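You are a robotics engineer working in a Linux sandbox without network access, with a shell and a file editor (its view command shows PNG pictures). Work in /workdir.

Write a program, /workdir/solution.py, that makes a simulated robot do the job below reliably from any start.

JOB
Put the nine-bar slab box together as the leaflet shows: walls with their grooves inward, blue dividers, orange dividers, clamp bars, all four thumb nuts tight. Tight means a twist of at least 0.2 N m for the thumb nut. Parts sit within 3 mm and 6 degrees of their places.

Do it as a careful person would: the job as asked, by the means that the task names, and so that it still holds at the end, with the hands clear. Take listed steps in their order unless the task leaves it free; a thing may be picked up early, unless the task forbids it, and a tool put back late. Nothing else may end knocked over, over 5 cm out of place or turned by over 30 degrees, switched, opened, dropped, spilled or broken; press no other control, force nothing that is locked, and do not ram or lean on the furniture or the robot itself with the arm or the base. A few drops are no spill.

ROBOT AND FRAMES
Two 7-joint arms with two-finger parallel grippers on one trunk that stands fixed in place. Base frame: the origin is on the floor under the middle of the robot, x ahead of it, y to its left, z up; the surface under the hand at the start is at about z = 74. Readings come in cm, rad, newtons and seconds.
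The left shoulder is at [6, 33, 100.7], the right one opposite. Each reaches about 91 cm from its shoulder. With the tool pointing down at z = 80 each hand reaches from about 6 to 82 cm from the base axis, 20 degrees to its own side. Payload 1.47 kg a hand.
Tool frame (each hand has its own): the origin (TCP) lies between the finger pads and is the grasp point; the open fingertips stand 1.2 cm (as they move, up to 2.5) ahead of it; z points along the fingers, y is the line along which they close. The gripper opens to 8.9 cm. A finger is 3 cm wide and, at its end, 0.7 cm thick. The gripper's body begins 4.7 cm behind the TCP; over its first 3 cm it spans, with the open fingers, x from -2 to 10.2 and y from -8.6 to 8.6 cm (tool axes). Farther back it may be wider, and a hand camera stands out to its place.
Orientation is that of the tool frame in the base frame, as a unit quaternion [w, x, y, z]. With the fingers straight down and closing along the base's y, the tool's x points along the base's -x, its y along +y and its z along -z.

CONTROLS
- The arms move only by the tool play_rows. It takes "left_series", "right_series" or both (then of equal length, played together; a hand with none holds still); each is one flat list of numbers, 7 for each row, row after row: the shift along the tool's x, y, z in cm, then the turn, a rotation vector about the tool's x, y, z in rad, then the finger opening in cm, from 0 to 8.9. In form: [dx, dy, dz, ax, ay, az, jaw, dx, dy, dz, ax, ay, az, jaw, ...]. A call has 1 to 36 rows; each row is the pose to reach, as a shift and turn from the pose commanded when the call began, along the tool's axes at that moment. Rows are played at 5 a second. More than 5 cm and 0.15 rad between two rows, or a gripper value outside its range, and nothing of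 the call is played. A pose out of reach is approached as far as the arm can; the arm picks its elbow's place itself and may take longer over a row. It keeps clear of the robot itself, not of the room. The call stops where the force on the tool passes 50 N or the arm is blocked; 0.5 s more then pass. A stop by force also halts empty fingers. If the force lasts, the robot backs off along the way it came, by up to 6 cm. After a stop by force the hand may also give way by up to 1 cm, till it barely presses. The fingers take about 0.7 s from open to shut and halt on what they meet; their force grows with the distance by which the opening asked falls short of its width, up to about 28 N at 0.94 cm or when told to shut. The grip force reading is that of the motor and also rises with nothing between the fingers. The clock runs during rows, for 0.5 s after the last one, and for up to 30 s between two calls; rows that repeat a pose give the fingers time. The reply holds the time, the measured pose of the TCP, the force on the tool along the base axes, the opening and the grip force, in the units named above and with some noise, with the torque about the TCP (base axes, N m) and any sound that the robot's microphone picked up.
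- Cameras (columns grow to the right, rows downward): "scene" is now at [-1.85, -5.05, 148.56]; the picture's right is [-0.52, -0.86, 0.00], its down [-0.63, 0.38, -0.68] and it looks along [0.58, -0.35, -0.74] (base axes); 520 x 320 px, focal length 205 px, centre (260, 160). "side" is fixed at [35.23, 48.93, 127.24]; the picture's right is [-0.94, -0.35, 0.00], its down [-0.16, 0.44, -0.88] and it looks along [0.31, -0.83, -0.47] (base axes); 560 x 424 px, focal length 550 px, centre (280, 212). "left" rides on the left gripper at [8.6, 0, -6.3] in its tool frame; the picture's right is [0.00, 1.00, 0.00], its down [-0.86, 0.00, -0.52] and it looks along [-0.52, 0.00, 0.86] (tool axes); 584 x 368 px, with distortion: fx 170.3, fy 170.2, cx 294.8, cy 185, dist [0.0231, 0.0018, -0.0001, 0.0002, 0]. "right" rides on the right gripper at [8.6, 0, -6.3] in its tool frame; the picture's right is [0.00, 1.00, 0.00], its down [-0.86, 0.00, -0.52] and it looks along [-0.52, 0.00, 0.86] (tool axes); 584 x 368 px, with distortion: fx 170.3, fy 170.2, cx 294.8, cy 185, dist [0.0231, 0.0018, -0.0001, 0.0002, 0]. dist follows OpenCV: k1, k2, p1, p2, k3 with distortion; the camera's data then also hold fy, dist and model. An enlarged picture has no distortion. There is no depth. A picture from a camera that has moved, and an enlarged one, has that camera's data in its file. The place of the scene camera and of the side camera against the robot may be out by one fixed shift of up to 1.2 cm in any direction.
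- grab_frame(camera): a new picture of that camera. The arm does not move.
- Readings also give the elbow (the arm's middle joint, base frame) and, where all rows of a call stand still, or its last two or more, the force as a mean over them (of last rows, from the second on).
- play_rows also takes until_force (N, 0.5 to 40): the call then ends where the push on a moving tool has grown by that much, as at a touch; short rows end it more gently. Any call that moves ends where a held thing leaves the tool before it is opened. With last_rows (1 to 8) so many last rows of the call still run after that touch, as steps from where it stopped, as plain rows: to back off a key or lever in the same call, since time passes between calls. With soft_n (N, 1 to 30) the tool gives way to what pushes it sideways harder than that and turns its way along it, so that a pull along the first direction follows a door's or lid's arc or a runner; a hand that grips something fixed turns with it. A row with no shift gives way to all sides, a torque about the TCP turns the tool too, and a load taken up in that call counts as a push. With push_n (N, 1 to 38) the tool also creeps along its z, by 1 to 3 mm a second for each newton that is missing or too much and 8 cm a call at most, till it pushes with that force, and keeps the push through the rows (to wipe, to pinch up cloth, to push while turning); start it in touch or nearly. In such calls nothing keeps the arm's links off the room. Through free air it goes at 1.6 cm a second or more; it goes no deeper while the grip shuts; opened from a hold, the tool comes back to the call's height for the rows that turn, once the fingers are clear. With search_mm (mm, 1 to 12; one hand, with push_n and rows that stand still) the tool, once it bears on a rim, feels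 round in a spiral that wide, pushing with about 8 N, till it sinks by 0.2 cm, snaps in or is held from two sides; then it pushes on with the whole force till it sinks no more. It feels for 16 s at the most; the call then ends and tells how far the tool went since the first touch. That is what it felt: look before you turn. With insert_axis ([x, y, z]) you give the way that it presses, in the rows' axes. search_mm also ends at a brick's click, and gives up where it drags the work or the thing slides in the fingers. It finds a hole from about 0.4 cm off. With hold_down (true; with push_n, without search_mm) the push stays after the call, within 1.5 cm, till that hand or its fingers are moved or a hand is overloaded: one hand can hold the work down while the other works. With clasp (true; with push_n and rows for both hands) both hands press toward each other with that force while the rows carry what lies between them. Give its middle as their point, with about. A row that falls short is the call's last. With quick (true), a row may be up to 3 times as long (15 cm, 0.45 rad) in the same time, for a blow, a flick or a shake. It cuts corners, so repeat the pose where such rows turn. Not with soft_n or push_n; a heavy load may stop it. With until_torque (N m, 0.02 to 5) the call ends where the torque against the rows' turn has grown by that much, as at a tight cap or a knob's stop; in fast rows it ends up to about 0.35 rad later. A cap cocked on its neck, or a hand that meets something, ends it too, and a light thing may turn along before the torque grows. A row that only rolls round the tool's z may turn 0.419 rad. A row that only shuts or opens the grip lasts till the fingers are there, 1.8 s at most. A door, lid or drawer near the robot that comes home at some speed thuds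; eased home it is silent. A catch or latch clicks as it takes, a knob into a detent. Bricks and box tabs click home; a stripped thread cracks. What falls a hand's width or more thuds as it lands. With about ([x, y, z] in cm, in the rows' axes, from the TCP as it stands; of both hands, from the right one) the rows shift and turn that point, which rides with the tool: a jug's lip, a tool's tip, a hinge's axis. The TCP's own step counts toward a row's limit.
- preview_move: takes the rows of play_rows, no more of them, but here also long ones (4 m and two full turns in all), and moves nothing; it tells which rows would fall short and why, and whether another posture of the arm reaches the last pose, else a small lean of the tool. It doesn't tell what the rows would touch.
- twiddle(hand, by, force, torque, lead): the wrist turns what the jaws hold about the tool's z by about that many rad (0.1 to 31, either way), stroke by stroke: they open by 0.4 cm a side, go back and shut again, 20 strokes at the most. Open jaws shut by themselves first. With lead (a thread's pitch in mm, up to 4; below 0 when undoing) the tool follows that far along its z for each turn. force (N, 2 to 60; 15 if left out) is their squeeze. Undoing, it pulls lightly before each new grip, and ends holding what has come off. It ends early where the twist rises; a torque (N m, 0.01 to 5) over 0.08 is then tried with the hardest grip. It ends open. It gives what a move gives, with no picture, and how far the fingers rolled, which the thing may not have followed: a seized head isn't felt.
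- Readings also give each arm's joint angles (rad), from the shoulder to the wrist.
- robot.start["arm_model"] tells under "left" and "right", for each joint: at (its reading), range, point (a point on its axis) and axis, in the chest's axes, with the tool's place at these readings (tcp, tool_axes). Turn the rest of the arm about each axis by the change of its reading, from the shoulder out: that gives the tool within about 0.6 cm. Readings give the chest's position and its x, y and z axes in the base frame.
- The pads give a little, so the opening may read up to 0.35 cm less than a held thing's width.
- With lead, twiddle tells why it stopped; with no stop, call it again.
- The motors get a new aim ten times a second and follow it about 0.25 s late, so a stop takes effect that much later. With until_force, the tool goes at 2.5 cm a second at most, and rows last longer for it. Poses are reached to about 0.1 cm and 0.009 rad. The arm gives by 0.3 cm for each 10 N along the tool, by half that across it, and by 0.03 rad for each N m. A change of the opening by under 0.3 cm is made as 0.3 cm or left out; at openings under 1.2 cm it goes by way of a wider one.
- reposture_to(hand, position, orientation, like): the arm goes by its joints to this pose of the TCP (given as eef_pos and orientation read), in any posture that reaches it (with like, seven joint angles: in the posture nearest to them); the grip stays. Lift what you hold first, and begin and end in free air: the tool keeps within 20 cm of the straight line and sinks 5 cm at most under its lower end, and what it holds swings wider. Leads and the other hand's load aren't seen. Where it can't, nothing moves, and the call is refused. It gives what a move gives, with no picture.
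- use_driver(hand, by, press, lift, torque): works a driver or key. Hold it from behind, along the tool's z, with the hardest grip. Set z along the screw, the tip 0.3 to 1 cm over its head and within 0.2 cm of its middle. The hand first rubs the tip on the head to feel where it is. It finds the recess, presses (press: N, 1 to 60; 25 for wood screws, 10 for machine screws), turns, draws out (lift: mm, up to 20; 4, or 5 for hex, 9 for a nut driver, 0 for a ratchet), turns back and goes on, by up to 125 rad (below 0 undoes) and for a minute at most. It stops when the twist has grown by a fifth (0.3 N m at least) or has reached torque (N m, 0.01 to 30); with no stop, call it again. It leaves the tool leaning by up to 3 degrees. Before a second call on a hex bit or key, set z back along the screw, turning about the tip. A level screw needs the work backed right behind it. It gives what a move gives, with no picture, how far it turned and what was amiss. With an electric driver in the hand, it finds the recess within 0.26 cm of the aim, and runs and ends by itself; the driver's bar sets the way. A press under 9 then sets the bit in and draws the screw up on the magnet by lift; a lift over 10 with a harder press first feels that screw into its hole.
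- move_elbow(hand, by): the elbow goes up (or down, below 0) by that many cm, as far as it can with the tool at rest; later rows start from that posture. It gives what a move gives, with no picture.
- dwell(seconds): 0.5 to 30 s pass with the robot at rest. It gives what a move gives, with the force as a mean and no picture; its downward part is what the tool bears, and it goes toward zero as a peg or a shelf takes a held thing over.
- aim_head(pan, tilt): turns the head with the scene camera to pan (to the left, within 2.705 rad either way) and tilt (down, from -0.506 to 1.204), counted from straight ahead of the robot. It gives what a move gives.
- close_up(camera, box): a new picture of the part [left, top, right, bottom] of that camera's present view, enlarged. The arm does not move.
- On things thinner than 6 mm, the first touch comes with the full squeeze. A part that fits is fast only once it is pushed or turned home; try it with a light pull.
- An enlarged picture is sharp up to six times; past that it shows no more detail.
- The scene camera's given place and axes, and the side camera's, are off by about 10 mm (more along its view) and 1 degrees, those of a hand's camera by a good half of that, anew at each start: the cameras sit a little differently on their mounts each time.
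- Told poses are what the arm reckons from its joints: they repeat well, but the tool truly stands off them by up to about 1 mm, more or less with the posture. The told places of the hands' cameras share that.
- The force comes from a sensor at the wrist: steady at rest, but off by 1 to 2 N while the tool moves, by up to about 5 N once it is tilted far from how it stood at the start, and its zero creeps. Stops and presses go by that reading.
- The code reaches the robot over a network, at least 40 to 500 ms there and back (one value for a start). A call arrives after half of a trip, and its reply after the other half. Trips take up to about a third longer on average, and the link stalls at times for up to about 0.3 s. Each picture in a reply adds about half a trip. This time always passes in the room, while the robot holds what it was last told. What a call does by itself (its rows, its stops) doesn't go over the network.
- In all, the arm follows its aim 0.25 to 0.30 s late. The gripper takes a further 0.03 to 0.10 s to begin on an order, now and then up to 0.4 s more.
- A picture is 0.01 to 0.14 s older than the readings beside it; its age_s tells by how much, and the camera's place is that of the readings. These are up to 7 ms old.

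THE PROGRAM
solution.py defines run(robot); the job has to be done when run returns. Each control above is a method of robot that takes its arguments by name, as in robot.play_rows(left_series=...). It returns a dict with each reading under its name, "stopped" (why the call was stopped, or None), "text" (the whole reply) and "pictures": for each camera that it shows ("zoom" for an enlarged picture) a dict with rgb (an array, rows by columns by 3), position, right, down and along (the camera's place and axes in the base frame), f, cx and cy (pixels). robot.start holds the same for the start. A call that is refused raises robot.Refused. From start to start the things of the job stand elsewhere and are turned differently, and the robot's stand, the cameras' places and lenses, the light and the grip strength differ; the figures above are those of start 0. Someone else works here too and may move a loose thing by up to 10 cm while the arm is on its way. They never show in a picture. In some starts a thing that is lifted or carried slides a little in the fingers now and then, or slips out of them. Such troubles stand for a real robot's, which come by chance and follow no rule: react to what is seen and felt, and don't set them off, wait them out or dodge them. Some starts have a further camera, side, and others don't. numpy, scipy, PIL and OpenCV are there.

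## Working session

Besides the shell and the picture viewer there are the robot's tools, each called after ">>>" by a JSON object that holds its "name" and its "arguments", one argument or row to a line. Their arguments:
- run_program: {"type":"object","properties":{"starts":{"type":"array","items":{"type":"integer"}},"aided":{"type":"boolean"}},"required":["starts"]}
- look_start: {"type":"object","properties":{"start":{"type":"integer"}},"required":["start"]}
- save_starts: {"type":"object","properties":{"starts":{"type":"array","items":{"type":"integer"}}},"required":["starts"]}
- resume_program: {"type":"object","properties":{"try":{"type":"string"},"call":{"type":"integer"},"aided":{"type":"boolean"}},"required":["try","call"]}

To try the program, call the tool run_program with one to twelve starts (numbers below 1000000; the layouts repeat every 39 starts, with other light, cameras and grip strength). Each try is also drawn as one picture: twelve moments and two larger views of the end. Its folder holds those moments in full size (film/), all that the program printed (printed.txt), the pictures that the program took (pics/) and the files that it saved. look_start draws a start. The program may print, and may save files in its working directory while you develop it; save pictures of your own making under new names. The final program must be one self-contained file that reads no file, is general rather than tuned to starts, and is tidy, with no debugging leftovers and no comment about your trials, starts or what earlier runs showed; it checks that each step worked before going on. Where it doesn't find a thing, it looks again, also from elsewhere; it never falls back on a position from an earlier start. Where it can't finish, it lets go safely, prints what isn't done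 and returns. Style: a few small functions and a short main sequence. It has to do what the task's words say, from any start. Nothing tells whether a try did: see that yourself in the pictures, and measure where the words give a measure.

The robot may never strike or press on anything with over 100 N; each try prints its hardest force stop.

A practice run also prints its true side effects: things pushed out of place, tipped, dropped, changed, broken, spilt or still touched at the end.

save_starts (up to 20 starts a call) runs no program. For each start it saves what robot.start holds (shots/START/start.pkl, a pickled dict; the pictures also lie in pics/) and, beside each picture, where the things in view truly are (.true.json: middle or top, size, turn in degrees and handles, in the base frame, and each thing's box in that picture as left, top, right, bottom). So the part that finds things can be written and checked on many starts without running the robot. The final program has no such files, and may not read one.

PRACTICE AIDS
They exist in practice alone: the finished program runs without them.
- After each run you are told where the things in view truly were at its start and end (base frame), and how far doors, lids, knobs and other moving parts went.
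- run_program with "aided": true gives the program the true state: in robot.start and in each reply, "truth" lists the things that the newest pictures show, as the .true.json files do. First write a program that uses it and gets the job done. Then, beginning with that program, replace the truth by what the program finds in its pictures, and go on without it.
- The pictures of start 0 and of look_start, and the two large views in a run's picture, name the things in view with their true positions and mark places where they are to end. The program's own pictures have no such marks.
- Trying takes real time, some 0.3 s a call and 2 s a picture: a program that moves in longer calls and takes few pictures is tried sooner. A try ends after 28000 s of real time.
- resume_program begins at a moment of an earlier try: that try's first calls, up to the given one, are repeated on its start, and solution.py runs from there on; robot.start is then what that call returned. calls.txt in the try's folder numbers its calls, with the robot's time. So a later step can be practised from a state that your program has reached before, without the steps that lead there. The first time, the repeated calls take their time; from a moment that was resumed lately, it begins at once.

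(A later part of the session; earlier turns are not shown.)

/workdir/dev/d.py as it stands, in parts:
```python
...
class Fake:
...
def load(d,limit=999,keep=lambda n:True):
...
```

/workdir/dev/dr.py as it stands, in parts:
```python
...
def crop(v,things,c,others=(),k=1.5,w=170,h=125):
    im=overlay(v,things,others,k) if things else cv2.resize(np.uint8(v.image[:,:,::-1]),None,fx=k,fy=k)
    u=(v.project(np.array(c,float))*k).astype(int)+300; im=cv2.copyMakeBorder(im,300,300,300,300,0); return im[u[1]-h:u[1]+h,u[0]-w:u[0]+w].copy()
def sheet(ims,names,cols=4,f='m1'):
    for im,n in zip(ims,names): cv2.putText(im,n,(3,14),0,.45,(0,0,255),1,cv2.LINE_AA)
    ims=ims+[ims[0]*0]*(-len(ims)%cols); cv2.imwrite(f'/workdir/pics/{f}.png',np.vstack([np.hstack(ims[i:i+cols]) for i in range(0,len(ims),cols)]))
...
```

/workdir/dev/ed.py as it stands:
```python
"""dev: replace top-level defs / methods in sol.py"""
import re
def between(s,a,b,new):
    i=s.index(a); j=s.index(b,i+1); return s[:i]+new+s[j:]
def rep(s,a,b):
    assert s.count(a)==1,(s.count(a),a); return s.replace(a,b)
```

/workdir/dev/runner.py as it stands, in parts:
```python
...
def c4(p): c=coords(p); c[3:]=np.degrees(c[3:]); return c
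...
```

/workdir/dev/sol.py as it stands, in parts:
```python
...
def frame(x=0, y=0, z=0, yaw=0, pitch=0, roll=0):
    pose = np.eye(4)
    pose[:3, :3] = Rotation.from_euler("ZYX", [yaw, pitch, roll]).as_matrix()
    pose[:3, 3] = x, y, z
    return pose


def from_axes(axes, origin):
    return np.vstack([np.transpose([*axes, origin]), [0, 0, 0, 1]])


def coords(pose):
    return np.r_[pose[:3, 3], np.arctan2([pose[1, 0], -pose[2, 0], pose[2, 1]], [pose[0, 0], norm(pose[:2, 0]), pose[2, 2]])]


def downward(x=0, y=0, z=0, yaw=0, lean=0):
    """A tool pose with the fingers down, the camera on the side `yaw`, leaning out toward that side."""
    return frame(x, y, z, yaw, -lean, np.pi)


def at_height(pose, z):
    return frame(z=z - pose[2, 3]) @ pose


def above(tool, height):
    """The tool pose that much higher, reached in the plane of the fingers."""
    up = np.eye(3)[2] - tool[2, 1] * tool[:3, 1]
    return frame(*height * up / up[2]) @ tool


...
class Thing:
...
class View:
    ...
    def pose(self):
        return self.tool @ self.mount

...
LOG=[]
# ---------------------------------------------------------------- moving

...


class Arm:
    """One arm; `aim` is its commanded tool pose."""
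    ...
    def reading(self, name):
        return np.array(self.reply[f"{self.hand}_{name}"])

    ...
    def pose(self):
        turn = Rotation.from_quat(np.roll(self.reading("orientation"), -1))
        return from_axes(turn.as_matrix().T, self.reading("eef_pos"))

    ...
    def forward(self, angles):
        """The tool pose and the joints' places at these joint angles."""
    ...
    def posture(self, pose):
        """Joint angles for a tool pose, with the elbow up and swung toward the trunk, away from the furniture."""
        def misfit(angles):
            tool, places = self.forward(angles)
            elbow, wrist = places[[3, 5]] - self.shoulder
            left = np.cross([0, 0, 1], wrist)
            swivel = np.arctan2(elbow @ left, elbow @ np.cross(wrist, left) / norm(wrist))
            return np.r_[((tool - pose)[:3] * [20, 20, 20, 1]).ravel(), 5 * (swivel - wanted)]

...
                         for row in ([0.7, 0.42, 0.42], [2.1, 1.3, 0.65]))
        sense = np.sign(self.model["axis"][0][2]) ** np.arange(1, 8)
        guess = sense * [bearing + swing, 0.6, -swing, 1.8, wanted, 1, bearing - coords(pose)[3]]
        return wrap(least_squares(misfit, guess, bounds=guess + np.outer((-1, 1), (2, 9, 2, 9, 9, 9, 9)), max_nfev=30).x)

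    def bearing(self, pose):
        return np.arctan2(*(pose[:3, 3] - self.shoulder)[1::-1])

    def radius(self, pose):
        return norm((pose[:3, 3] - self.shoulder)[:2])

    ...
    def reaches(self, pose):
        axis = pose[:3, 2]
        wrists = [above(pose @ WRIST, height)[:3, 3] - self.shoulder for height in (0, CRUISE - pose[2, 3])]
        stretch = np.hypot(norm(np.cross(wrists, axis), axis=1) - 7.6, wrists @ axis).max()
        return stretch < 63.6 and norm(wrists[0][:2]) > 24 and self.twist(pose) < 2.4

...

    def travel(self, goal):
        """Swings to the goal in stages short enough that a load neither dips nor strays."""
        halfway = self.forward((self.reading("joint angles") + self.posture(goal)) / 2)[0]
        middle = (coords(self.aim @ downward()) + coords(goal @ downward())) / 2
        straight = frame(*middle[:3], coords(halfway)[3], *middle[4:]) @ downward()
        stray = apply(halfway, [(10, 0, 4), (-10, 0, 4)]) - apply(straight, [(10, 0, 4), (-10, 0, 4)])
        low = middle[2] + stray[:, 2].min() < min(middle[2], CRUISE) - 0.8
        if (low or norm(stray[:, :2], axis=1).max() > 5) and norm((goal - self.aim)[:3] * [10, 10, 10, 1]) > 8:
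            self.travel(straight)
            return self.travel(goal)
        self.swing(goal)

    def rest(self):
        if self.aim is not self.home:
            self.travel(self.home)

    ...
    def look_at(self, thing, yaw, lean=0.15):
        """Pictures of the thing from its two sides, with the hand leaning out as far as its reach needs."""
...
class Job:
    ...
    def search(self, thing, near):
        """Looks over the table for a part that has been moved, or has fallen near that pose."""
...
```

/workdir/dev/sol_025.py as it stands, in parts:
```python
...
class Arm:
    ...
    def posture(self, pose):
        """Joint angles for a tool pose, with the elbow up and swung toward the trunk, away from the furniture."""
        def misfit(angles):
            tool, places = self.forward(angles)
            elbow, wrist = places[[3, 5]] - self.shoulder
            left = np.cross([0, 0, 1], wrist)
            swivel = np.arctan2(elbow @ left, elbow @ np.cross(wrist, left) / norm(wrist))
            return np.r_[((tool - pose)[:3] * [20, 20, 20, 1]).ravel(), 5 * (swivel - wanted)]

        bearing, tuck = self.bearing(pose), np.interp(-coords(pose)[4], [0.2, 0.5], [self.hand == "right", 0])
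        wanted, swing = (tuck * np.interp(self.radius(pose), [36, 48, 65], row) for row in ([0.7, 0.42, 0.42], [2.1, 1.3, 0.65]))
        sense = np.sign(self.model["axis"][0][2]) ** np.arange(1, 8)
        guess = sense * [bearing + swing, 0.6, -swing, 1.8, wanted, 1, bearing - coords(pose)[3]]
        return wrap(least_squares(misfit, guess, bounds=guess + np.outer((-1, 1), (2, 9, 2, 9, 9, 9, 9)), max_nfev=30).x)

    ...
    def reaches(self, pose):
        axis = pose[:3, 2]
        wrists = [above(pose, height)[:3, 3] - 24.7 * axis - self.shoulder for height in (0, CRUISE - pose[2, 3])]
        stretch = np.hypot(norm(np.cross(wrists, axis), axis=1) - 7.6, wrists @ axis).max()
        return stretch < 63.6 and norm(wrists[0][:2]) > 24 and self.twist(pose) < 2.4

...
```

```bash
cd /workdir; cat dev/t7.py; echo; cat dev/t14.py; python3 - <<'E'
import pickle
s=pickle.load(open('/workdir/shots/0/start.pkl','rb'))
import numpy as np
np.set_printoptions(precision=2,suppress=True)
for k,v in s['arm_model']['right'].items(): print(k,np.array(v))
E
```

```text
from d import *
import sys
for d in sys.argv[1:]:
    V=load(d,8); T=tthings(V); t0=time.time(); print(d)
    for k,z,n in ((BASE,74.6,3),(LONG,77.1,5),(SHORT,77.1,5),(BLUE,77.05,4),(ORANGE,77.05,4),(BAR,74.5,4),(NUT,74.6,8)):
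        out=[]
        for s,p in candidates(V,k,z,n):
            r=[]
            for f in (0,np.pi)[:1+('wall' in k.name)]:
                t=Thing(k,p@frame(yaw=f)); r.append((fit(V,[t],(.5,.5,0,.03,0,0)),t))
            q,t=max(r,key=lambda x:x[0])
            e=min([err(t.pose,o.pose) for o in T if o.kind is k],key=lambda e:norm(e[:2]))
            out.append('%.2f/%.2f'%(s,q)+(('[%.2f %.2f %.0f%s]'%(e[0],e[1],e[3]*(not k.round),' %.2f'%min(x[0] for x in r) if len(r)>1 else '')) if norm(e[:2])<2 else ''))
        print('  %-8s'%k.name[:6],' '.join(out))
    print(time.time()-t0)

from dr import *
P=pickle.load(open('fallen.pkl','rb')); ims=[]
for c in cases('022_*46'):
    if c['name']=='46_349':
        for k in (8,9,1,6): ims.append(crop(c['views'][k],c['racks'],(69,-3,75),c['known'],k=3,w=300,h=250))
sheet(ims,['']*4,2)
at [-1.07 -0.19  0.7   1.9   0.13  1.39  2.74]
range [[-3.05  3.05]
 [-2.02  2.06]
 [-3.05  3.05]
 [-0.05  3.16]
 [-3.05  3.05]
 [-1.66  3.11]
 [-3.05  3.05]]
point [[  6.   -33.     0.  ]
 [  6.   -33.     0.  ]
 [  3.35 -28.12  28.77]
 [  8.21 -29.95  29.53]
 [ 40.89 -42.74  30.89]
 [ 40.89 -42.74  30.89]
 [ 47.89 -45.7   21.19]]
axis [[ 0.    0.    1.  ]
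 [ 0.88  0.48  0.  ]
 [-0.09  0.17  0.98]
 [ 0.37  0.92 -0.12]
 [ 0.91 -0.38 -0.18]
 [ 0.39  0.92  0.  ]
 [ 0.    0.   -1.  ]]
slides [False False False False False False False]
tcp [ 47.9  -45.69   6.21]
tool_axes [[-1. -0. -0.]
 [-0.  1.  0.]
 [ 0.  0. -1.]]
```

```bash
cd /workdir/dev; export OMP_NUM_THREADS=1 OPENBLAS_NUM_THREADS=1; cp sol.py sol_025.py
cat > t16.py <<'E'
"""dev: postures, old against new"""
from d import *
import sol_025, glob, sys
start=pickle.load(open('/workdir/shots/0/start.pkl','rb'))
N=Arm(Fake(start),'right'); O=sol_025.Arm(Fake(start),'right')
post=np.array([-0.3,-49.8]); rng_=np.array(start['arm_model']['right']['range'])
def room(A,q):
    _,P=A.forward(q); pts=np.vstack([np.linspace(P[1],P[3],10),np.linspace(P[3],P[5],10)])
    return norm(pts[:,:2]-post,axis=1).min(),P[3]
def stat(A,g):
    q=A.posture(g); t,_=A.forward(q); r,e=room(A,q)
    return r,norm((t-g)[:3]*[20,20,20,1]),np.minimum(q-rng_[:,0],rng_[:,1]-q).min(),q,e
if __name__=='__main__':
    G={}
    for d in sorted(glob.glob('/workdir/runs/02[0-5]_*')):
        if not os.path.exists(d+'/replies.pkl'): continue
        for name,kw,r in spy.load(d.split('/')[-1]):
            if name=='reposture_to' and kw['hand']=='right':
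                g=from_axes(Rotation.from_quat(np.roll(kw['orientation'],-1)).as_matrix().T,kw['position'])
                if g[2,2]>-0.985: G[tuple(np.round(coords(g)*[.3,.3,.3,4,4,4]))]=g
    print(len(G))
    R=[(stat(O,g),stat(N,g),g) for g in G.values()]
    for k,n in enumerate(('room','res','lim')):
        print(n,*[np.percentile([r[i][k] for r in R],[0,1,5,50,95,99,100]) for i in (0,1)])
    for key in (lambda r:r[1][0],lambda r:-r[1][1],lambda r:r[1][2],lambda r:r[1][3][1]):
        print()
        for o,n,g in sorted(R,key=key)[:4]: print(coords(g),'old',np.array(o[:3]),'new',np.array(n[:3]),n[3],n[4])
E
python3 - <<'E'
from ed import *
s=open('sol.py').read()
s=rep(s,'''        bearing, tuck = self.bearing(pose), np.interp(-coords(pose)[4], [0.2, 0.5], [self.hand == "right", 0])
        wanted, swing = (tuck * np.interp(self.radius(pose), [36, 48, 65], row) for row in ([0.7, 0.42, 0.42], [2.1, 1.3, 0.65]))
''','''        bearing, radius = self.bearing(pose @ WRIST), self.radius(pose @ WRIST)
        stretched = np.interp(-coords(pose)[4], [0.2, 0.5], [0, 1]) * np.interp(radius, [42, 54], [0, 1])
        wanted, swing = ((self.hand == "right") * (1 - stretched) * np.interp(radius, [36, 48, 65], row)
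                         for row in ([0.7, 0.42, 0.42], [2.1, 1.3, 0.65]))
''')
s=rep(s,'''# ---------------------------------------------------------------- moving
''','''# ---------------------------------------------------------------- moving

WRIST = frame(z=-24.7)

''')
s=rep(s,'''above(pose, height)[:3, 3] - 24.7 * axis - self.shoulder''','''above(pose @ WRIST, height)[:3, 3] - self.shoulder''')
open('sol.py','w').write(s)
E
time python3 t16.py
```

```text
50
room [16.23 16.64 17.8  17.97 17.97 17.97 17.97] [17.06 17.51 17.97 17.97 17.97 17.97 17.97]
res [0.   0.   0.   0.   0.   3.39 6.42] [0.   0.   0.   0.   0.   3.28 6.42]
lim [0.38 0.42 0.5  0.95 1.4  1.46 1.46] [0.17 0.31 0.52 0.96 1.4  1.46 1.46]

[ 69.   -66.    89.5    1.57  -0.7    3.14] old [17.06  6.42  0.46] new [17.06  6.42  0.46] [-0.69  1.24  0.03  0.41  0.56  1.77 -2.16] [ 28.85 -51.53 105.29]
[52.    2.   89.5   0.65 -0.2   3.14] old [17.97  0.    1.25] new [17.97  0.    1.25] [ 1.52  0.5  -0.98  1.91  0.58  0.81 -0.38] [ 11.21 -16.67 125.06]
[ 47.   -12.   100.38   0.96  -0.22   3.14] old [17.97  0.23  0.96] new [17.97  0.    0.81] [ 2.25  0.53 -2.02  2.16  0.7   1.15 -1.02] [  1.62 -19.99 127.12]
[50.   -6.   89.5   0.   -0.9   3.14] old [17.97  0.    0.76] new [17.97  0.    0.58] [ 2.13  0.7  -1.39  2.58  0.22 -0.17  0.78] [ -0.07 -13.63 122.49]

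[ 69.   -66.    89.5    1.57  -0.7    3.14] old [17.06  6.42  0.46] new [17.06  6.42  0.46] [-0.69  1.24  0.03  0.41  0.56  1.77 -2.16] [ 28.85 -51.53 105.29]
[ 64.23 -24.32  89.5   -0.     0.01  -2.63] old [17.97  0.    1.45] new [17.97  0.    1.45] [ 0.56  0.61 -0.76  1.63  0.96  1.31 -0.51] [ 24.84 -25.46 122.51]
[43.82 -1.87 89.5  -0.86  0.52  3.14] old [17.97  0.    1.2 ] new [17.97  0.    1.2 ] [ 1.43  0.46 -1.09  1.96  0.92  1.34  0.8 ] [ 12.69 -18.65 125.93]
[ 42.34 -62.    89.5   -2.22   0.52   3.14] old [17.97  0.    1.11] new [17.97  0.    1.1 ] [ 0.21  0.43 -1.23  2.06  0.91  1.34  0.77] [ 20.47 -34.94 126.65]

[ 22.12 -15.57  93.68   2.28  -0.38   3.14] old [16.23  0.    0.38] new [17.97  0.    0.17] [ 2.88  0.97 -2.55  2.75  0.77  1.57 -2.35] [-14.26 -24.56 120.79]
[ 69.   -66.    89.5    1.57  -0.7    3.14] old [17.06  6.42  0.46] new [17.06  6.42  0.46] [-0.69  1.24  0.03  0.41  0.56  1.77 -2.16] [ 28.85 -51.53 105.29]
[ 41.24 -57.72  90.95  -1.19  -0.6    3.14] old [17.65  0.    0.52] new [17.97  0.    0.49] [ 1.47  0.71 -1.84  2.67  0.74  0.33  0.23] [ 12.92 -15.62 123.88]
[ 39.7  -56.88  91.68  -0.73  -0.37   3.14] old [17.97  0.    0.49] new [17.97  0.    0.56] [ 1.43  0.72 -2.03  2.6   0.98  0.72 -0.57] [ 13.17 -16.17 124.21]

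[42.21 -0.01 89.5  -0.72 -0.66  3.14] old [17.97  0.    0.91] new [17.97  0.    1.  ] [ 1.56  0.27 -0.6   2.07 -0.6   1.02  2.05] [  9.11 -21.08 127.81]
[ 43.83 -60.04  89.5   -2.07  -0.66   3.14] old [17.97  0.    0.89] new [17.97  0.    0.98] [ 0.65  0.28 -1.05  2.18 -0.51  0.96  2.  ] [ 17.32 -30.17 128.1 ]
[58.   -6.   89.5   0.   -0.5   3.14] old [17.97  0.    1.05] new [17.97  0.    1.02] [ 1.19  0.31 -0.69  2.13 -0.19  0.34  0.73] [ 13.9  -22.42 127.4 ]
[ 63.5  -14.    89.5    0.67  -0.5    3.14] old [17.97  0.    1.1 ] new [17.97  0.    1.13] [ 0.76  0.33 -0.48  2.03  0.79  0.45 -0.99] [ 17.8  -25.12 126.89]
real	0m3.774s
user	0m3.521s
sys	0m0.097s
```

```bash
cd /workdir/dev; export OMP_NUM_THREADS=1 OPENBLAS_NUM_THREADS=1
cat > t17.py <<'E'
from t16 import *
def sim(A,goals):
    q=A.posture(goals[0]); A.aim=goals[0]; out=[]
    A.reply=dict(A.reply); A.reply['right_joint angles']=q
    def swing(g):
        q0=A.reading('joint angles'); r,res,lim,q1,e=stat(A,g)
        out.append((min(room(A,q)[0] for q in np.linspace(q0,q1,5)),-res,lim,q1[1],-abs(q1-q0)[:6].max(),e[0])); A.reply['right_joint angles']=q1; A.aim=g
    A.swing=swing
    for g in goals[1:]: A.travel(g)
    return np.r_[np.min(out,0),len(out)]
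for x,y in product(range(34,66,9),range(-64,4,13)):
    nut=frame(x,y,74.6); b=N.bearing(nut)
    if not 31<N.radius(nut)<66: continue
    bf,af=(at_height(downward(x,y,75,b-QUARTER,l)@frame(z=-TIP),CRUISE) for l in(-.52,1.05))
    look=frame(x,y,80,b)@downward(0,0,0,0,.15)@frame(-3,-5,-13)
    G=[downward(x,y,CRUISE,b),bf,af,bf,af,look]
    print(x,y,N.reaches(look),sim(O,G),sim(N,G))
E
time python3 t17.py; cd ..; W=170 dev/lg 025_start48 | grep -v repos | tail -32
```

```text
34 -64 True [16.63 -0.    0.45 -0.48 -2.7   2.37 17.  ] [17.97 -0.    0.44  0.36 -1.04 12.23 18.  ]
34 -51 True [13.84 -0.    0.23 -0.81 -2.9  -8.19 18.  ] [17.97 -0.    0.21  0.59 -0.86 -4.42 16.  ]
69 play_ p=[43.91,-1.89,76.94] a=-49.0,-29.5,0.1 F=[0.1,-0.9,4.6] T=[-0.02,0.05,0.02] g=2.52
70 play_ p=[43.73,-1.88,89.44] a=-49.1,-29.9,-0.0 F=[0.3,0.4,-0.6] T=[-0.03,0.04,0.03] g=2.52
75 play_ p=[41.75,0.65,82.39] a=-49.6,60.0,0.4 F=[-0.1,-0.1,-0.7] T=[-0.01,-0.04,0.02] g=2.52
76 play_ p=[41.71,0.64,76.57] a=-49.3,60.0,0.2 F=[-0.4,0.4,0.4] T=[-0.08,-0.05,-0.01] g=2.52 stopped in row 12 (right hand): the force on the tool changed by as much as w
 #lower -> 0.18 [41.67 0.61 76.39 -49.14 -60.16 180]
77 play_ p=[41.71,0.63,76.57] a=-49.3,60.0,0.2 F=[-0.2,-0.1,-0.6] T=[-0.04,-0.06,0.03] g=3.92
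78 play_ p=[41.61,0.63,89.5] a=-49.3,59.9,0.2 F=[-0.2,0.0,-0.6] T=[-0.04,-0.06,0.02] g=3.92
#grasp thumb nut@[43. -1. 74.6 55.9] [43.82 -1.87 77.38 -49.14 29.79 180]
83 play_ p=[43.79,-1.83,89.43] a=-48.9,-29.8,-0.2 F=[0.3,-0.3,-0.2] T=[0.05,0.04,0.0] g=3.92
84 play_ p=[43.78,-1.9,83.36] a=-49.1,-29.9,-0.1 F=[-0.1,0.0,0.2] T=[-0.01,-0.03,-0.01] g=3.92
85 play_ p=[43.82,-1.91,77.35] a=-49.0,-29.8,-0.2 F=[0.4,0.0,0.0] T=[0.01,0.05,0.01] g=3.92
 #lower -> -0.03 [43.82 -1.87 77.38 -49.14 29.79 180]
86 play_ p=[43.82,-1.91,77.37] a=-49.0,-29.8,-0.2 F=[0.4,-0.1,-0.1] T=[0.03,0.05,0.01] g=2.52
87 play_ p=[43.78,-1.85,89.43] a=-49.0,-29.8,-0.1 F=[-0.1,-0.3,-0.7] T=[0.07,0.01,-0.02] g=2.52
92 play_ p=[41.7,0.67,82.02] a=-49.0,60.2,0.0 F=[-0.3,0.2,-0.7] T=[-0.02,-0.04,0.01] g=2.52
93 play_ p=[41.72,0.65,76.58] a=-49.0,60.2,0.0 F=[0.0,0.3,0.2] T=[-0.05,-0.04,0.0] g=2.52 stopped in row 13 (right hand): the force on the tool changed by as much as was 
 #lower -> 0.59 [41.67 0.61 75.99 -49.14 -60.16 180]
94 play_ p=[41.71,0.64,76.57] a=-49.0,60.2,0.0 F=[-0.4,0.0,-0.4] T=[-0.02,-0.05,0.04] g=3.92
95 play_ p=[41.64,0.57,89.42] a=-49.0,60.1,-0.0 F=[0.2,0.0,-0.5] T=[-0.03,-0.02,-0.02] g=3.92
98 dwell p=[38.14,4.07,92.43] a=0.1,8.4,-0.1 F=[-0.2,-0.2,-0.6] T=[0.04,-0.05,0.0] g=3.92
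99 grab_frame
101 dwell p=[38.13,-5.94,92.5] a=-0.1,8.6,0.0 F=[0.1,-0.1,-0.6] T=[0.03,0.01,0.0] g=3.92
102 grab_frame
Traceback (most recent call last):
 File "solution.py", line 13, in run
 job.pick_up(t); job.turn_over(t); tell(t,'turned')
 ~~~~^^^^^^^^^^^^
 File "solution.py", line 7, in tell
 job.arm.look_at(t,0); u=min((u for u in robot.truth if u['name']=='thumb nut'),key=lambda u:norm(u['centre'][:2]-t.pose[:2,3])); print(w,c4(t.pose)[[0,1,2,5]].round(1),u
 ~~~^^^^^^^^^^^^^^^^^^^^^^^^^^^^^^^^^^^^^^^^^^^^^^^^^^^^^^^^^^^^^^^^^^^^^^^^^^^^^^^^^^^^^^^^^^^^^^^^^^^^
ValueError: min() iterable argument is empty
Traceback (most recent call last):
  File "/workdir/dev/t17.py", line 17, in <module>
    print(x,y,N.reaches(look),sim(O,G),sim(N,G))
                              ~~~^^^^^
  File "/workdir/dev/t17.py", line 9, in sim
    for g in goals[1:]: A.travel(g)
                        ~~~~~~~~^^^
  File "/workdir/dev/sol_025.py", line 506, in travel
    return self.travel(goal)
           ~~~~~~~~~~~^^^^^^
  File "/workdir/dev/sol_025.py", line 506, in travel
    return self.travel(goal)
           ~~~~~~~~~~~^^^^^^
  File "/workdir/dev/sol_025.py", line 505, in travel
    self.travel(straight)
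    ~~~~~~~~~~~^^^^^^^^^^
  File "/workdir/dev/sol_025.py", line 505, in travel
    self.travel(straight)
    ~~~~~~~~~~~^^^^^^^^^^
  File "/workdir/dev/sol_025.py", line 505, in travel
    self.travel(straight)
    ~~~~~~~~~~~^^^^^^^^^^
  File "/workdir/dev/sol_025.py", line 506, in travel
    return self.travel(goal)
           ~~~~~~~~~~~^^^^^^
  File "/workdir/dev/sol_025.py", line 505, in travel
    self.travel(straight)
    ~~~~~~~~~~~^^^^^^^^^^
  File "/workdir/dev/sol_025.py", line 506, in travel
    return self.travel(goal)
           ~~~~~~~~~~~^^^^^^
  File "/workdir/dev/sol_025.py", line 505, in travel
    self.travel(straight)
    ~~~~~~~~~~~^^^^^^^^^^
  File "/workdir/dev/sol_025.py", line 506, in travel
    return self.travel(goal)
           ~~~~~~~~~~~^^^^^^
  File "/workdir/dev/sol_025.py", line 505, in travel
    self.travel(straight)
    ~~~~~~~~~~~^^^^^^^^^^
  File "/workdir/dev/sol_025.py", line 506, in travel
    return self.travel(goal)
           ~~~~~~~~~~~^^^^^^
  File "/workdir/dev/sol_025.py", line 505, in travel
    self.travel(straight)
    ~~~~~~~~~~~^^^^^^^^^^
  File "/workdir/dev/sol_025.py", line 506, in travel
    return self.travel(goal)
           ~~~~~~~~~~~^^^^^^
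  File "/workdir/dev/sol_025.py", line 505, in travel
    self.travel(straight)
    ~~~~~~~~~~~^^^^^^^^^^
  File "/workdir/dev/sol_025.py", line 506, in travel
    return self.travel(goal)
           ~~~~~~~~~~~^^^^^^
  File "/workdir/dev/sol_025.py", line 505, in travel
    self.travel(straight)
    ~~~~~~~~~~~^^^^^^^^^^
  File "/workdir/dev/sol_025.py", line 506, in travel
    return self.travel(goal)
           ~~~~~~~~~~~^^^^^^
  File "/workdir/dev/sol_025.py", line 505, in travel
    self.travel(straight)
    ~~~~~~~~~~~^^^^^^^^^^
  File "/workdir/dev/sol_025.py", line 506, in travel
    return self.travel(goal)
           ~~~~~~~~~~~^^^^^^
  File "/workdir/dev/sol_025.py", line 506, in travel
    return self.travel(goal)
           ~~~~~~~~~~~^^^^^^
  File "/workdir/dev/sol_025.py", line 505, in travel
    self.travel(straight)
    ~~~~~~~~~~~^^^^^^^^^^
  File "/workdir/dev/sol_025.py", line 505, in travel
    self.travel(straight)
    ~~~~~~~~~~~^^^^^^^^^^
  File "/workdir/dev/sol_025.py", line 505, in travel
    self.travel(straight)
    ~~~~~~~~~~~^^^^^^^^^^
  File "/workdir/dev/sol_025.py", line 499, in travel
    halfway = self.forward((self.reading("joint angles") + self.posture(goal)) / 2)[0]
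                                                           ~~~~~~~~~~~~^^^^^^
  File "/workdir/dev/sol_025.py", line 472, in posture
    return wrap(least_squares(misfit, guess, bounds=guess + np.outer((-1, 1), (2, 9, 2, 9, 9, 9, 9)), max_nfev=30).x)
                ~~~~~~~~~~~~~^^^^^^^^^^^^^^^^^^^^^^^^^^^^^^^^^^^^^^^^^^^^^^^^^^^^^^^^^^^^^^^^^^^^^^^^^^^^^^^^^^^^^
  File "/workdir/dev/sol_025.py", line 462, in misfit
    tool, places = self.forward(angles)
                   ~~~~~~~~~~~~^^^^^^^^
  File "/workdir/dev/sol_025.py", line 456, in forward
    pose = pose @ from_axes(spin.T, point - spin @ point)
                  ~~~~~~~~~^^^^^^^^^^^^^^^^^^^^^^^^^^^^^^
  File "/workdir/dev/sol_025.py", line 43, in from_axes
    return np.vstack([np.transpose([*axes, origin]), [0, 0, 0, 1]])
                      ~~~~~~~~~~~~^^^^^^^^^^^^^^^^^
RecursionError: maximum recursion depth exceeded

real	0m37.260s
user	0m36.424s
sys	0m0.119s
```

```bash
cd /workdir/dev; export OMP_NUM_THREADS=1 OPENBLAS_NUM_THREADS=1
python3 - <<'E'
from ed import *
s=open('sol.py').read()
s=rep(s,'''    def travel(self, goal):''','''    def travel(self, goal, halvings=4):''')
s=rep(s,'''        if (low or norm(stray[:, :2], axis=1).max() > 5) and norm((goal - self.aim)[:3] * [10, 10, 10, 1]) > 8:
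            self.travel(straight)
            return self.travel(goal)
''','''        if halvings and (low or norm(stray[:, :2], axis=1).max() > 5) and norm((goal - self.aim)[:3] * [10, 10, 10, 1]) > 8:
            self.travel(straight, halvings - 1)
            return self.travel(goal, halvings - 1)
''')
open('sol.py','w').write(s)
E
sed -i 's/,sim(O,G),sim(N,G))/,sim(N,G))/; s/-abs(q1-q0)\[:6\].max()/-abs(q1-q0).max()/' t17.py; time python3 t17.py 2>&1 | tail -30
```

```text
34 -64 True [17.97 -0.    0.44  0.36 -1.3  12.23 18.  ]
34 -51 True [17.97 -0.    0.21  0.59 -1.4  -4.42 16.  ]
34 -12 True [  0.12  -0.    -0.05   0.28  -6.06 -16.5   30.  ]
34 1 True [ 17.97  -0.    -0.03   0.35  -1.27 -11.52  18.  ]
43 -64 True [17.97 -0.    0.62  0.27 -1.29 15.86 19.  ]
43 -51 True [17.97 -0.    0.42  0.36 -1.31  4.4  18.  ]
43 -38 True [17.97 -0.    0.32  0.45 -1.35 -6.05 18.  ]
43 -25 True [ 17.97  -0.     0.28   0.43  -1.35 -10.08  18.  ]
43 -12 True [17.97 -0.    0.25  0.36 -1.29 -9.31 18.  ]
43 1 True [17.97 -0.    0.43  0.28 -1.09 -5.78 19.  ]
52 -64 True [17.97 -0.    0.74  0.39 -1.16 18.01 17.  ]
52 -51 True [17.97 -0.    0.65  0.27 -1.17 11.53 19.  ]
52 -38 True [17.97 -0.    0.57  0.28 -1.24  3.79 19.  ]
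52 -25 True [17.97 -0.    0.58  0.27 -1.25 -0.81 19.  ]
52 -12 True [17.97 -0.    0.66  0.29 -1.09 -0.94 19.  ]
52 1 True [17.97 -0.    0.77  0.34 -1.27  5.07 17.  ]
61 -64 True [17.92 -0.    0.9   0.31 -1.48 19.58 17.  ]
61 -51 True [17.97 -0.    0.78  0.33 -1.32 16.65 17.  ]
61 -38 True [17.97 -0.    0.74  0.4  -1.19 12.25 17.  ]
61 -25 True [17.97 -0.    0.74  0.38 -1.16  9.37 17.  ]
61 -12 True [17.97 -0.    0.8   0.32 -1.38 11.09 17.  ]
61 1 True [17.97 -0.    0.85  0.34 -1.47 13.33 17.  ]
real	0m20.850s
user	0m20.463s
sys	0m0.040s
```

```bash
cd /workdir/dev; python3 - <<'E'
from ed import *
s=open('nuts1.py').read()
s=between(s,"        job.arm.look_at(t,0); u=min","    try:",'''        job.arm.rest(); robot.grab_frame(camera='scene'); u=min((u for u in robot.truth if u['name']=='thumb nut'),key=lambda u:norm(u['centre'][:2]-t.pose[:2,3]),default=dict(centre=0,tilt=0)); print(w,c4(t.pose)[[0,1,2,5]].round(1),u['centre'],u['tilt'])
''')
open('nuts1.py','w').write(s)
E
cp nuts1.py ../solution.py
```

```text
(no output)
```

>>> {"name": "run_program", "arguments": {
  "starts": [45,48],
  "aided": true
}}

```text
start 45: the program ran to its end; ended at 1056 s after 588 calls; force stops 0; side effects: none; picture: runs/026_start45/film.png
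truly, at the start (base frame, cm): slab box base middle [71.4, -28.4, 78.1], turned -90.0 degrees; long wall middle [68.9, -11.7, 77.1], turned 0.0 degrees; long wall middle [68.9, -45.1, 77.1], turned -180.0 degrees; short wall middle [68.9, -7.4, 77.1], turned 0.0 degrees; short wall middle [68.9, -49.4, 77.1], turned -180.0 degrees; blue divider middle [68.9, -3.4, 77.1], turned 0.0 degrees; blue divider middle [68.9, -53.4, 77.1], turned -180.0 degrees; orange divider middle [68.9, 0.1, 77.1], turned 0.0 degrees; orange divider middle [68.9, -56.9, 77.1], turned -180.0 degrees; clamp bar middle [54.3, -24.3, 74.5], turned -93.0 degrees; clamp bar middle [42.1, -26.3, 74.5], turned 101.0 degrees; thumb nut middle [66.5, 6.2, 74.6], turned -82.0 degrees; thumb nut middle [53.5, -7.9, 74.6], turned -19.0 degrees; thumb nut middle [49.8, -44.9, 74.6], turned -145.0 degrees; thumb nut middle [54.8, -40.0, 74.6], turned -80.0 degrees; green soap strip middle [54.9, 9.8, 74.7], turned 0.0 degrees
truly, at the end (base frame, cm): slab box base middle [71.4, -28.4, 78.1], turned -90.0 degrees; long wall middle [68.9, -11.7, 77.1], turned 0.0 degrees; long wall middle [68.1, -45.1, 77.1], turned 179.0 degrees; short wall middle [68.9, -7.4, 77.1], turned 0.0 degrees; short wall middle [68.9, -49.4, 77.1], turned -180.0 degrees; blue divider middle [68.9, -3.4, 77.1], turned 0.0 degrees; blue divider middle [68.9, -53.3, 77.1], turned -180.0 degrees; orange divider middle [68.9, 0.1, 77.1], turned 0.0 degrees; orange divider middle [68.9, -56.9, 77.1], turned -180.0 degrees; clamp bar middle [54.3, -24.3, 74.5], turned -93.0 degrees; clamp bar middle [42.1, -26.3, 74.5], turned 101.0 degrees; thumb nut middle [66.5, 6.2, 74.6], turned -82.0 degrees; thumb nut middle [53.5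, -7.9, 74.6], turned -19.0 degrees; thumb nut middle [56.7, -42.3, 74.6], turned -130.0 degrees; thumb nut middle [54.8, -40.0, 74.6], turned -80.0 degrees; green soap strip middle [54.9, 40.3, 74.7], turned -1.0 degrees
turned [ 43.  -61.   74.6   0. ] [43.0, -60.9, 74.6] 180
turned [ 43.  -61.   74.6   0. ] [42.4, -60.7, 74.6] 0
rim [ 43.  -61.   74.6   0. ] [43.0, -61.3, 75.3] 90
found [ 43.1 -61.1  74.6  -0. ] [43.0, -61.3, 75.3] 90
attempt [ 43.2 -60.5  74.6  -0. ] [43.0, -60.8, 75.3] 90
attempt [ 43.6 -60.1  74.6   0. ] [43.4, -60.4, 75.3] 90
rim [ 43.6 -60.1  74.6   0. ] 0 0
found [ 43.8 -59.6  74.6   0. ] 0 0
attempt [ 43.  -61.   74.6  -0. ] [43.0, -61.0, 74.6] 180
attempt [ 43.  -61.   74.6  -0. ] [43.0, -61.0, 74.6] 180
dropped [ 41.5 -65.3  74.6  -0. ] [41.5, -65.3, 74.6] 0
dropped [ 49.9 -58.8  74.6  -0. ] [49.8, -58.9, 74.6] 180
dropped [ 59.4 -48.8  74.6  -0. ] 0 0
dropped [ 57.2 -48.7  74.6  -0. ] 0 0
dropped [ 56.7 -42.3  74.6  -0. ] [56.7, -42.3, 74.6] 180

start 48: the program ran to its end; ended at 252 s after 126 calls; force stops 0; side effects: none; picture: runs/026_start48/film.png
truly, at the start (base frame, cm): slab box base middle [70.2, -29.4, 78.1], turned -92.0 degrees; long wall middle [68.9, -11.7, 77.1], turned 0.0 degrees; long wall middle [68.9, -45.1, 77.1], turned -180.0 degrees; short wall middle [68.9, -7.4, 77.1], turned 0.0 degrees; short wall middle [68.9, -49.4, 77.1], turned -180.0 degrees; blue divider middle [68.9, -3.4, 77.1], turned 0.0 degrees; blue divider middle [68.9, -53.4, 77.1], turned -180.0 degrees; orange divider middle [68.9, 0.1, 77.1], turned 0.0 degrees; orange divider middle [68.9, -56.9, 77.1], turned -180.0 degrees; clamp bar middle [57.0, -27.3, 74.5], turned -88.0 degrees; clamp bar middle [52.3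, -28.4, 74.5], turned -87.0 degrees; thumb nut middle [52.4, -55.7, 74.6], turned 138.0 degrees; thumb nut middle [41.9, -19.3, 74.6], turned 154.0 degrees; thumb nut middle [41.5, -46.2, 74.6], turned -124.0 degrees; thumb nut middle [47.9, -46.0, 74.6], turned -153.0 degrees; green soap strip middle [54.9, 40.3, 74.7], turned -1.0 degrees
truly, at the end (base frame, cm): slab box base middle [70.2, -29.4, 78.1], turned -92.0 degrees; long wall middle [68.9, -11.7, 77.1], turned 0.0 degrees; long wall middle [68.9, -45.1, 77.1], turned -180.0 degrees; short wall middle [68.9, -7.4, 77.1], turned 0.0 degrees; short wall middle [68.9, -49.4, 77.1], turned -180.0 degrees; blue divider middle [68.9, -3.4, 77.1], turned 0.0 degrees; blue divider middle [68.9, -53.4, 77.1], turned -180.0 degrees; orange divider middle [68.9, 0.1, 77.1], turned 0.0 degrees; orange divider middle [68.9, -56.9, 77.1], turned -180.0 degrees; clamp bar middle [57.0, -27.3, 74.5], turned -88.0 degrees; clamp bar middle [52.3, -28.4, 74.5], turned -87.0 degrees; thumb nut middle [52.4, -55.7, 74.6], turned 138.0 degrees; thumb nut middle [41.9, -19.3, 74.6], turned 154.0 degrees; thumb nut middle [41.5, -46.2, 74.6], turned -124.0 degrees; thumb nut middle [39.7, -0.5, 74.6], turned 162.0 degrees; green soap strip middle [54.9, 9.8, 74.7], turned 0.0 degrees
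turned [40.  -1.  74.6  0. ] [40.3, -1.4, 74.6] 180
ies}, **limits)
           ~~~~~~~~~^^^^^^^^^^^^^^^^^^^^^^^^^^^^^^^^^^^^^^^^^^^^^^^^^^^^^^^^^^
  File "/workdir/dev/sol.py", line 450, in call
    raise Lost(self.pose @ lost.pose)
sol.Lost: [[-0.53  0.85  0.   39.83]
 [-0.85 -0.53 -0.   -0.86]
 [-0.   -0.    1.   77.35]
 [ 0.    0.    0.    1.  ]]
```

```bash
cd /workdir; W=250 dev/lg 026_start48 | grep -v repos | grep -v '^ *File\|^ *~' | tail -32 | head -20; echo; W=170 dev/lg 026_start45 | grep  '#\|leant\|thud' | grep -v '#lower' | sed -n 18,90p
```

```text
112 play_ p=[40.15,-1.25,76.64] a=43.1,0.1,-0.1 F=[0.2,0.0,-0.2] T=[0.0,0.03,-0.01] g=3.92
 #lower -> -0.01 [40.25 -1.33 76.65 43.02 0 180]
113 play_ p=[40.15,-1.26,76.63] a=43.1,0.1,-0.0 F=[0.2,0.0,0.0] T=[0.0,0.04,-0.01] g=2.59
#turn_over thumb nut@[40.3 -1.3 74.6 -122.]
#set_down thumb nut@[40.3 -1.3 74.6 -122.] right 16
114 play_ p=[40.26,-1.33,89.52] a=42.9,0.1,-0.1 F=[0.2,0.1,-0.9] T=[-0.01,0.03,0.0] g=2.59
116 play_ p=[39.94,-1.0,82.1] a=42.9,0.1,-0.0 F=[0.4,-0.3,-0.5] T=[0.04,0.06,0.0] g=2.59
117 play_ p=[39.94,-0.94,76.62] a=43.1,0.1,-0.0 F=[0.0,-0.2,-0.1] T=[0.01,0.02,-0.01] g=2.59 stopped in row 13 (right hand): the force on the tool changed by as much as was asked; the commanded pose now
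 #lower -> 0.49 [40 -1. 76.13 43.27 0 180]
118 play_ p=[39.94,-0.94,76.62] a=43.1,0.1,-0.0 F=[0.3,-0.1,-0.2] T=[0.02,0.06,-0.01] g=4.0
119 play_ p=[39.92,-1.0,89.48] a=42.9,0.1,-0.0 F=[0.3,0.0,-0.5] T=[0.01,0.05,-0.01] g=4.0
#grasp thumb nut@[40 -1. 74.6 -121.7] [40.84 -1.85 76.78 -46.73 29.79 180]
122 play_ p=[40.78,-1.81,89.43] a=-47.0,-29.9,-0.1 F=[0.1,0.0,-0.1] T=[0.02,0.02,0.0] g=4.0
123 play_ p=[40.75,-1.87,82.75] a=-47.0,-29.9,-0.2 F=[0.3,-0.2,-0.1] T=[0.04,0.05,0.0] g=4.0
124 play_ p=[40.8,-1.82,76.84] a=-46.9,-30.0,0.0 F=[-0.6,-0.6,3.0] T=[0.05,0.04,0.01] g=4.0
 #lower -> 0.06 [40.84 -1.85 76.78 -46.73 29.79 180]
125 play_ p=[41.08,-1.85,77.12] a=-46.9,-29.9,0.2 F=[1.1,-2.0,8.5] T=[0.0,0.1,0.0] g=2.26
126 play_ p=[40.76,-1.85,79.87] a=-46.8,-29.9,0.0 F=[0.1,-0.1,-0.6] T=[0.06,0.06,-0.01] g=0.0 stopped in row 2 (right hand): the held thing left the tool; the commanded pose is now the measured one
#turn_over raised Lost [39.83 -0.86 77.35 -121.83 0.08 -0.13]
Traceback (most recent call last):

#set_down thumb nut@[49. -46.1 74.6 -1.8] right 16
#grasp thumb nut@[43. -61. 74.6 -22.1] [42.3 -61.97 76.78 -127.11 29.79 180]
#grasp thumb nut@[43. -61. 74.6 -22.1] [42.3 -61.97 77.38 -127.11 29.79 180]
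 #fit thumb nut n=1 v=2 q=0.76 at [43.07 -60.92 74.6 -22.16] moved [0.01 0.1 0 -0.05 0 0] true [43.0, -60.9, 74.6] 122.0 180 err [0.07 -0.02 0]
#grasp thumb nut@[43.1 -60.9 74.6 -22.2] [43.07 -60.92 76.65 -37.16 0 -180]
#turn_over thumb nut@[43.1 -60.9 74.6 -22.2]
#set_down thumb nut@[43.1 -60.9 74.6 -22.2] right 16
#grasp thumb nut@[43. -61. 74.6 -22.1] [42.26 -61.93 76.78 -127.11 29.79 180]
#grasp thumb nut@[43. -61. 74.6 -22.1] [42.26 -61.93 77.38 -127.11 29.79 180]
#grasp thumb nut@[43. -61. 74.6 -22.1] [42.26 -61.93 76.78 -127.11 29.79 180]
#search thumb nut@[43. -61. 74.6 -22.1] [44.98 -57.98 74.6 -22.11 0 0]
 #find thumb nut n=1 True at [43.12 -61.08 74.6 -0.74] 1.1s
#attempt thumb nut@[43.1 -61.1 74.6 -0.7]
 #fit thumb nut n=1 v=2 q=0.62 at [43.28 -60.98 74.6 -0.78] moved [0.15 0.1 0 -0.04 0 0] true [43.0, -61.3, 75.3] 143.0 90 err [0.28 0.32 -0.7]
#grasp thumb nut@[43.3 -61. 74.6 -0.8] [43.28 -60.98 76.65 -30.78 0 180]
#grasp raised Lost [43.28 -60.98 74.6 -0.78 0 0]
#search thumb nut@[43.3 -61. 74.6 -0.8] [43.28 -60.98 74.6 -0.78 0 0]
 #find thumb nut n=1 True at [43.2 -60.53 74.6 179.48] 0.9s
 #attempt -> False
#attempt thumb nut@[43.2 -60.5 74.6 179.5]
 #fit thumb nut n=1 v=2 q=0.58 at [43.36 -60.4 74.6 179.85] moved [-0.16 -0.13 0 0.37 0 0] true [43.0, -60.8, 75.3] 149.0 90 err [0.36 0.4 -0.7]
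#grasp thumb nut@[43.4 -60.4 74.6 179.9] [43.36 -60.4 76.65 -30.15 0 -180]
#grasp raised Lost [43.36 -60.4 74.6 179.85 0 0]
#search thumb nut@[43.4 -60.4 74.6 179.9] [43.36 -60.4 74.6 179.85 0 0]
 #find thumb nut n=1 True at [43.56 -60.08 74.6 1.19] 0.9s
 #attempt -> False
#grasp thumb nut@[43.6 -60.1 74.6 1.2] [42.87 -61.05 76.78 -125.78 29.79 180]
#search thumb nut@[43.6 -60.1 74.6 1.2] [45.56 -57.08 74.6 1.19 0 0]
 #find thumb nut n=1 True at [43.79 -59.65 74.6 -179.9] 1.0s
#attempt thumb nut@[43.8 -59.6 74.6 -179.9]
 #fit thumb nut n=1 v=2 q=0.71 at [43.79 -59.68 74.6 -179.89] moved [0 0.04 0 0 0 0] 
#grasp thumb nut@[43.8 -59.7 74.6 -179.9] [43.79 -59.68 76.65 -29.89 0 -180]
#set_down thumb nut@[43.8 -59.7 74.6 -179.9] right
 #attempt -> False
#attempt thumb nut@[43. -61. 74.6 172.9]
 #fit thumb nut n=1 v=2 q=0.75 at [42.95 -61.02 74.6 173.08] moved [0.02 0.04 0 0.19 0 0] true [43.0, -61.0, 74.6] 125.0 180 err [-0.05 -0.02 0]
#grasp thumb nut@[43. -61. 74.6 173.1] [42.95 -61.02 76.65 -36.92 0 180]
#set_down thumb nut@[43. -61. 74.6 173.1] right
 #attempt -> False
 #fit thumb nut n=1 v=2 q=0.74 at [42.95 -61.05 74.6 172.72] moved [0.05 0.05 0 -0.17 0 0] true [43.0, -61.0, 74.6] 125.0 180 err [-0.05 -0.05 0]
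#grasp thumb nut@[43. -61. 74.6 172.7] [42.95 -61.05 76.65 -37.28 0 -180]
379 play_ p=[46.44,-56.87,89.88] a=-33.0,0.1,-0.1 F=[0.2,0.1,0.3] T=[-0.01,0.05,-0.01] g=3.76 heard: thud
#search thumb nut@[43. -61. 74.6 172.7] [46.39 -56.81 87.78 177.01 0 0]
 #find thumb nut n=1 True at [41.52 -65.32 74.6 -0.18] 1.1s
 #fit thumb nut n=1 v=2 q=0.82 at [41.45 -65.36 74.6 -0.09] moved [-0.07 -0.04 0 0.09 0 0] true [41.5, -65.3, 74.6] 175.0 0 err [-0.05 -0.06 0]
#grasp thumb nut@[41.5 -65.4 74.6 -0.1] [41.45 -65.36 76.65 -45.09 0 180]
423 play_ p=[47.06,-56.85,90.09] a=-35.5,-0.0,-0.3 F=[-0.3,-0.3,0.2] T=[0.04,-0.04,-0.01] g=3.76 heard: thud
#search thumb nut@[41.5 -65.4 74.6 -0.1] [47.02 -56.83 88.01 9.47 0.05 -0.1]
 #find thumb nut n=1 True at [49.85 -58.83 74.6 -0.38] 0.9s
 #fit thumb nut n=1 v=2 q=0.80 at [49.85 -58.9 74.6 0.08] moved [-0.01 -0.07 0 0.46 0 0] true [49.8, -58.9, 74.6] 19.0 180 err [0.05 0 0]
#grasp thumb nut@[49.8 -58.9 74.6 0.1] [49.85 -58.9 76.65 -29.92 0 180]
467 play_ p=[56.28,-48.44,90.34] a=-20.3,0.2,-0.1 F=[-0.1,-0.6,0.2] T=[0.08,-0.01,-0.01] g=3.76 heard: thud
#search thumb nut@[49.8 -58.9 74.6 0.1] [56.27 -48.38 88.3 9.83 -0.11 -0.04]
 #find thumb nut n=1 True at [59.43 -48.8 74.6 -0.55] 0.9s
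 #fit thumb nut n=1 v=2 q=0.77 at [59.43 -48.82 74.6 -1.14] moved [0.01 -0.01 0 -0.58 0 0] 
#grasp thumb nut@[59.4 -48.8 74.6 -1.1] [59.43 -48.82 76.65 -16.14 0 180]
#grasp raised Lost [59.43 -48.82 74.6 -1.14 0 0]
#drag_clear thumb nut@[59.4 -48.8 74.6 -1.1] [59.43 -48.82 76.65 -16.14 0 180]
#search thumb nut@[59.4 -48.8 74.6 -1.1] [59.43 -48.82 74.6 -1.14 0 0]
 #find thumb nut n=1 True at [57.23 -48.74 74.6 1.16] 1.1s
 #fit thumb nut n=1 v=2 q=0.67 at [57.25 -48.72 74.6 1.45] moved [0.02 0.02 0 0.28 0 0] 
#grasp thumb nut@[57.2 -48.7 74.6 1.4] [57.25 -48.72 76.65 16.45 0 180]
#search thumb nut@[57.2 -48.7 74.6 1.4] [64.44 -38.89 88.61 -6.28 0.02 0.11]
 #find thumb nut n=1 True at [56.73 -42.29 74.6 0.03] 1.0s
```

```bash
cd /workdir/dev; export OMP_NUM_THREADS=1 OPENBLAS_NUM_THREADS=1
cat > t18.py <<'E'
from dr import *
import re,sys
ims=[];names=[]
for d in sys.argv[1:]:
    L=open(f'/workdir/runs/{d}/log.txt').read().split('\n'); C=[]
    for i,l in enumerate(L):
        if '#fit thumb nut n=1 v=2' in l and 'grab' in L[i-1]: C.append((int(L[i-1].split()[0]),np.array(re.search(r'at \[(.*?)\]',l)[1].split(),float),l.split('true')[-1][-42:-24]))
    V=load(d,keep=lambda n:n<45 or any(0<=m-n<7 for m,*_ in C))
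    for n,at,tr in C:
        vs=[v for v in V if v.n<=n][-2:]; f=Thing(NUT,frame(*at[:3])); q=fit(vs,[f],(.6,.3,0,.02,0,0)); R=[]
        for yaw in np.arange(6)*np.pi/6:
            t=Thing(NUT,f.pose@frame(0,0,.7,yaw,0,QUARTER)); R.append((fit(vs,[t],(.4,0,.4,0,.2,0)),t))
        qr,t=max(R,key=lambda r:r[0]); print(d,n,'%.2f %.2f'%(q,qr),end=' | ' if len(sys.argv)>2 else '\n')
        if len(ims)<12: ims+=[crop(vs[0],[],at[:3],k=5,w=120,h=120),crop(vs[0],[t if qr>q else f],at[:3],k=5,w=120,h=120)]; names+=[str(n)]*2
sheet(ims,names,6)
E
python3 t18.py 026_start45
```

```text
026_start45 calib 3.8s [ 0.01 -0.27  0.56] [-0.38  0.42  0.16]
026_start45 33 0.64 0.49
026_start45 50 0.66 0.49
026_start45 105 0.76 0.50
026_start45 206 0.60 0.64
026_start45 249 0.58 0.55
026_start45 334 0.72 0.50
026_start45 353 0.75 0.56
026_start45 372 0.73 0.56
026_start45 416 0.82 0.61
026_start45 460 0.80 0.55
026_start45 504 0.78 0.59
026_start45 550 0.67 0.52
```

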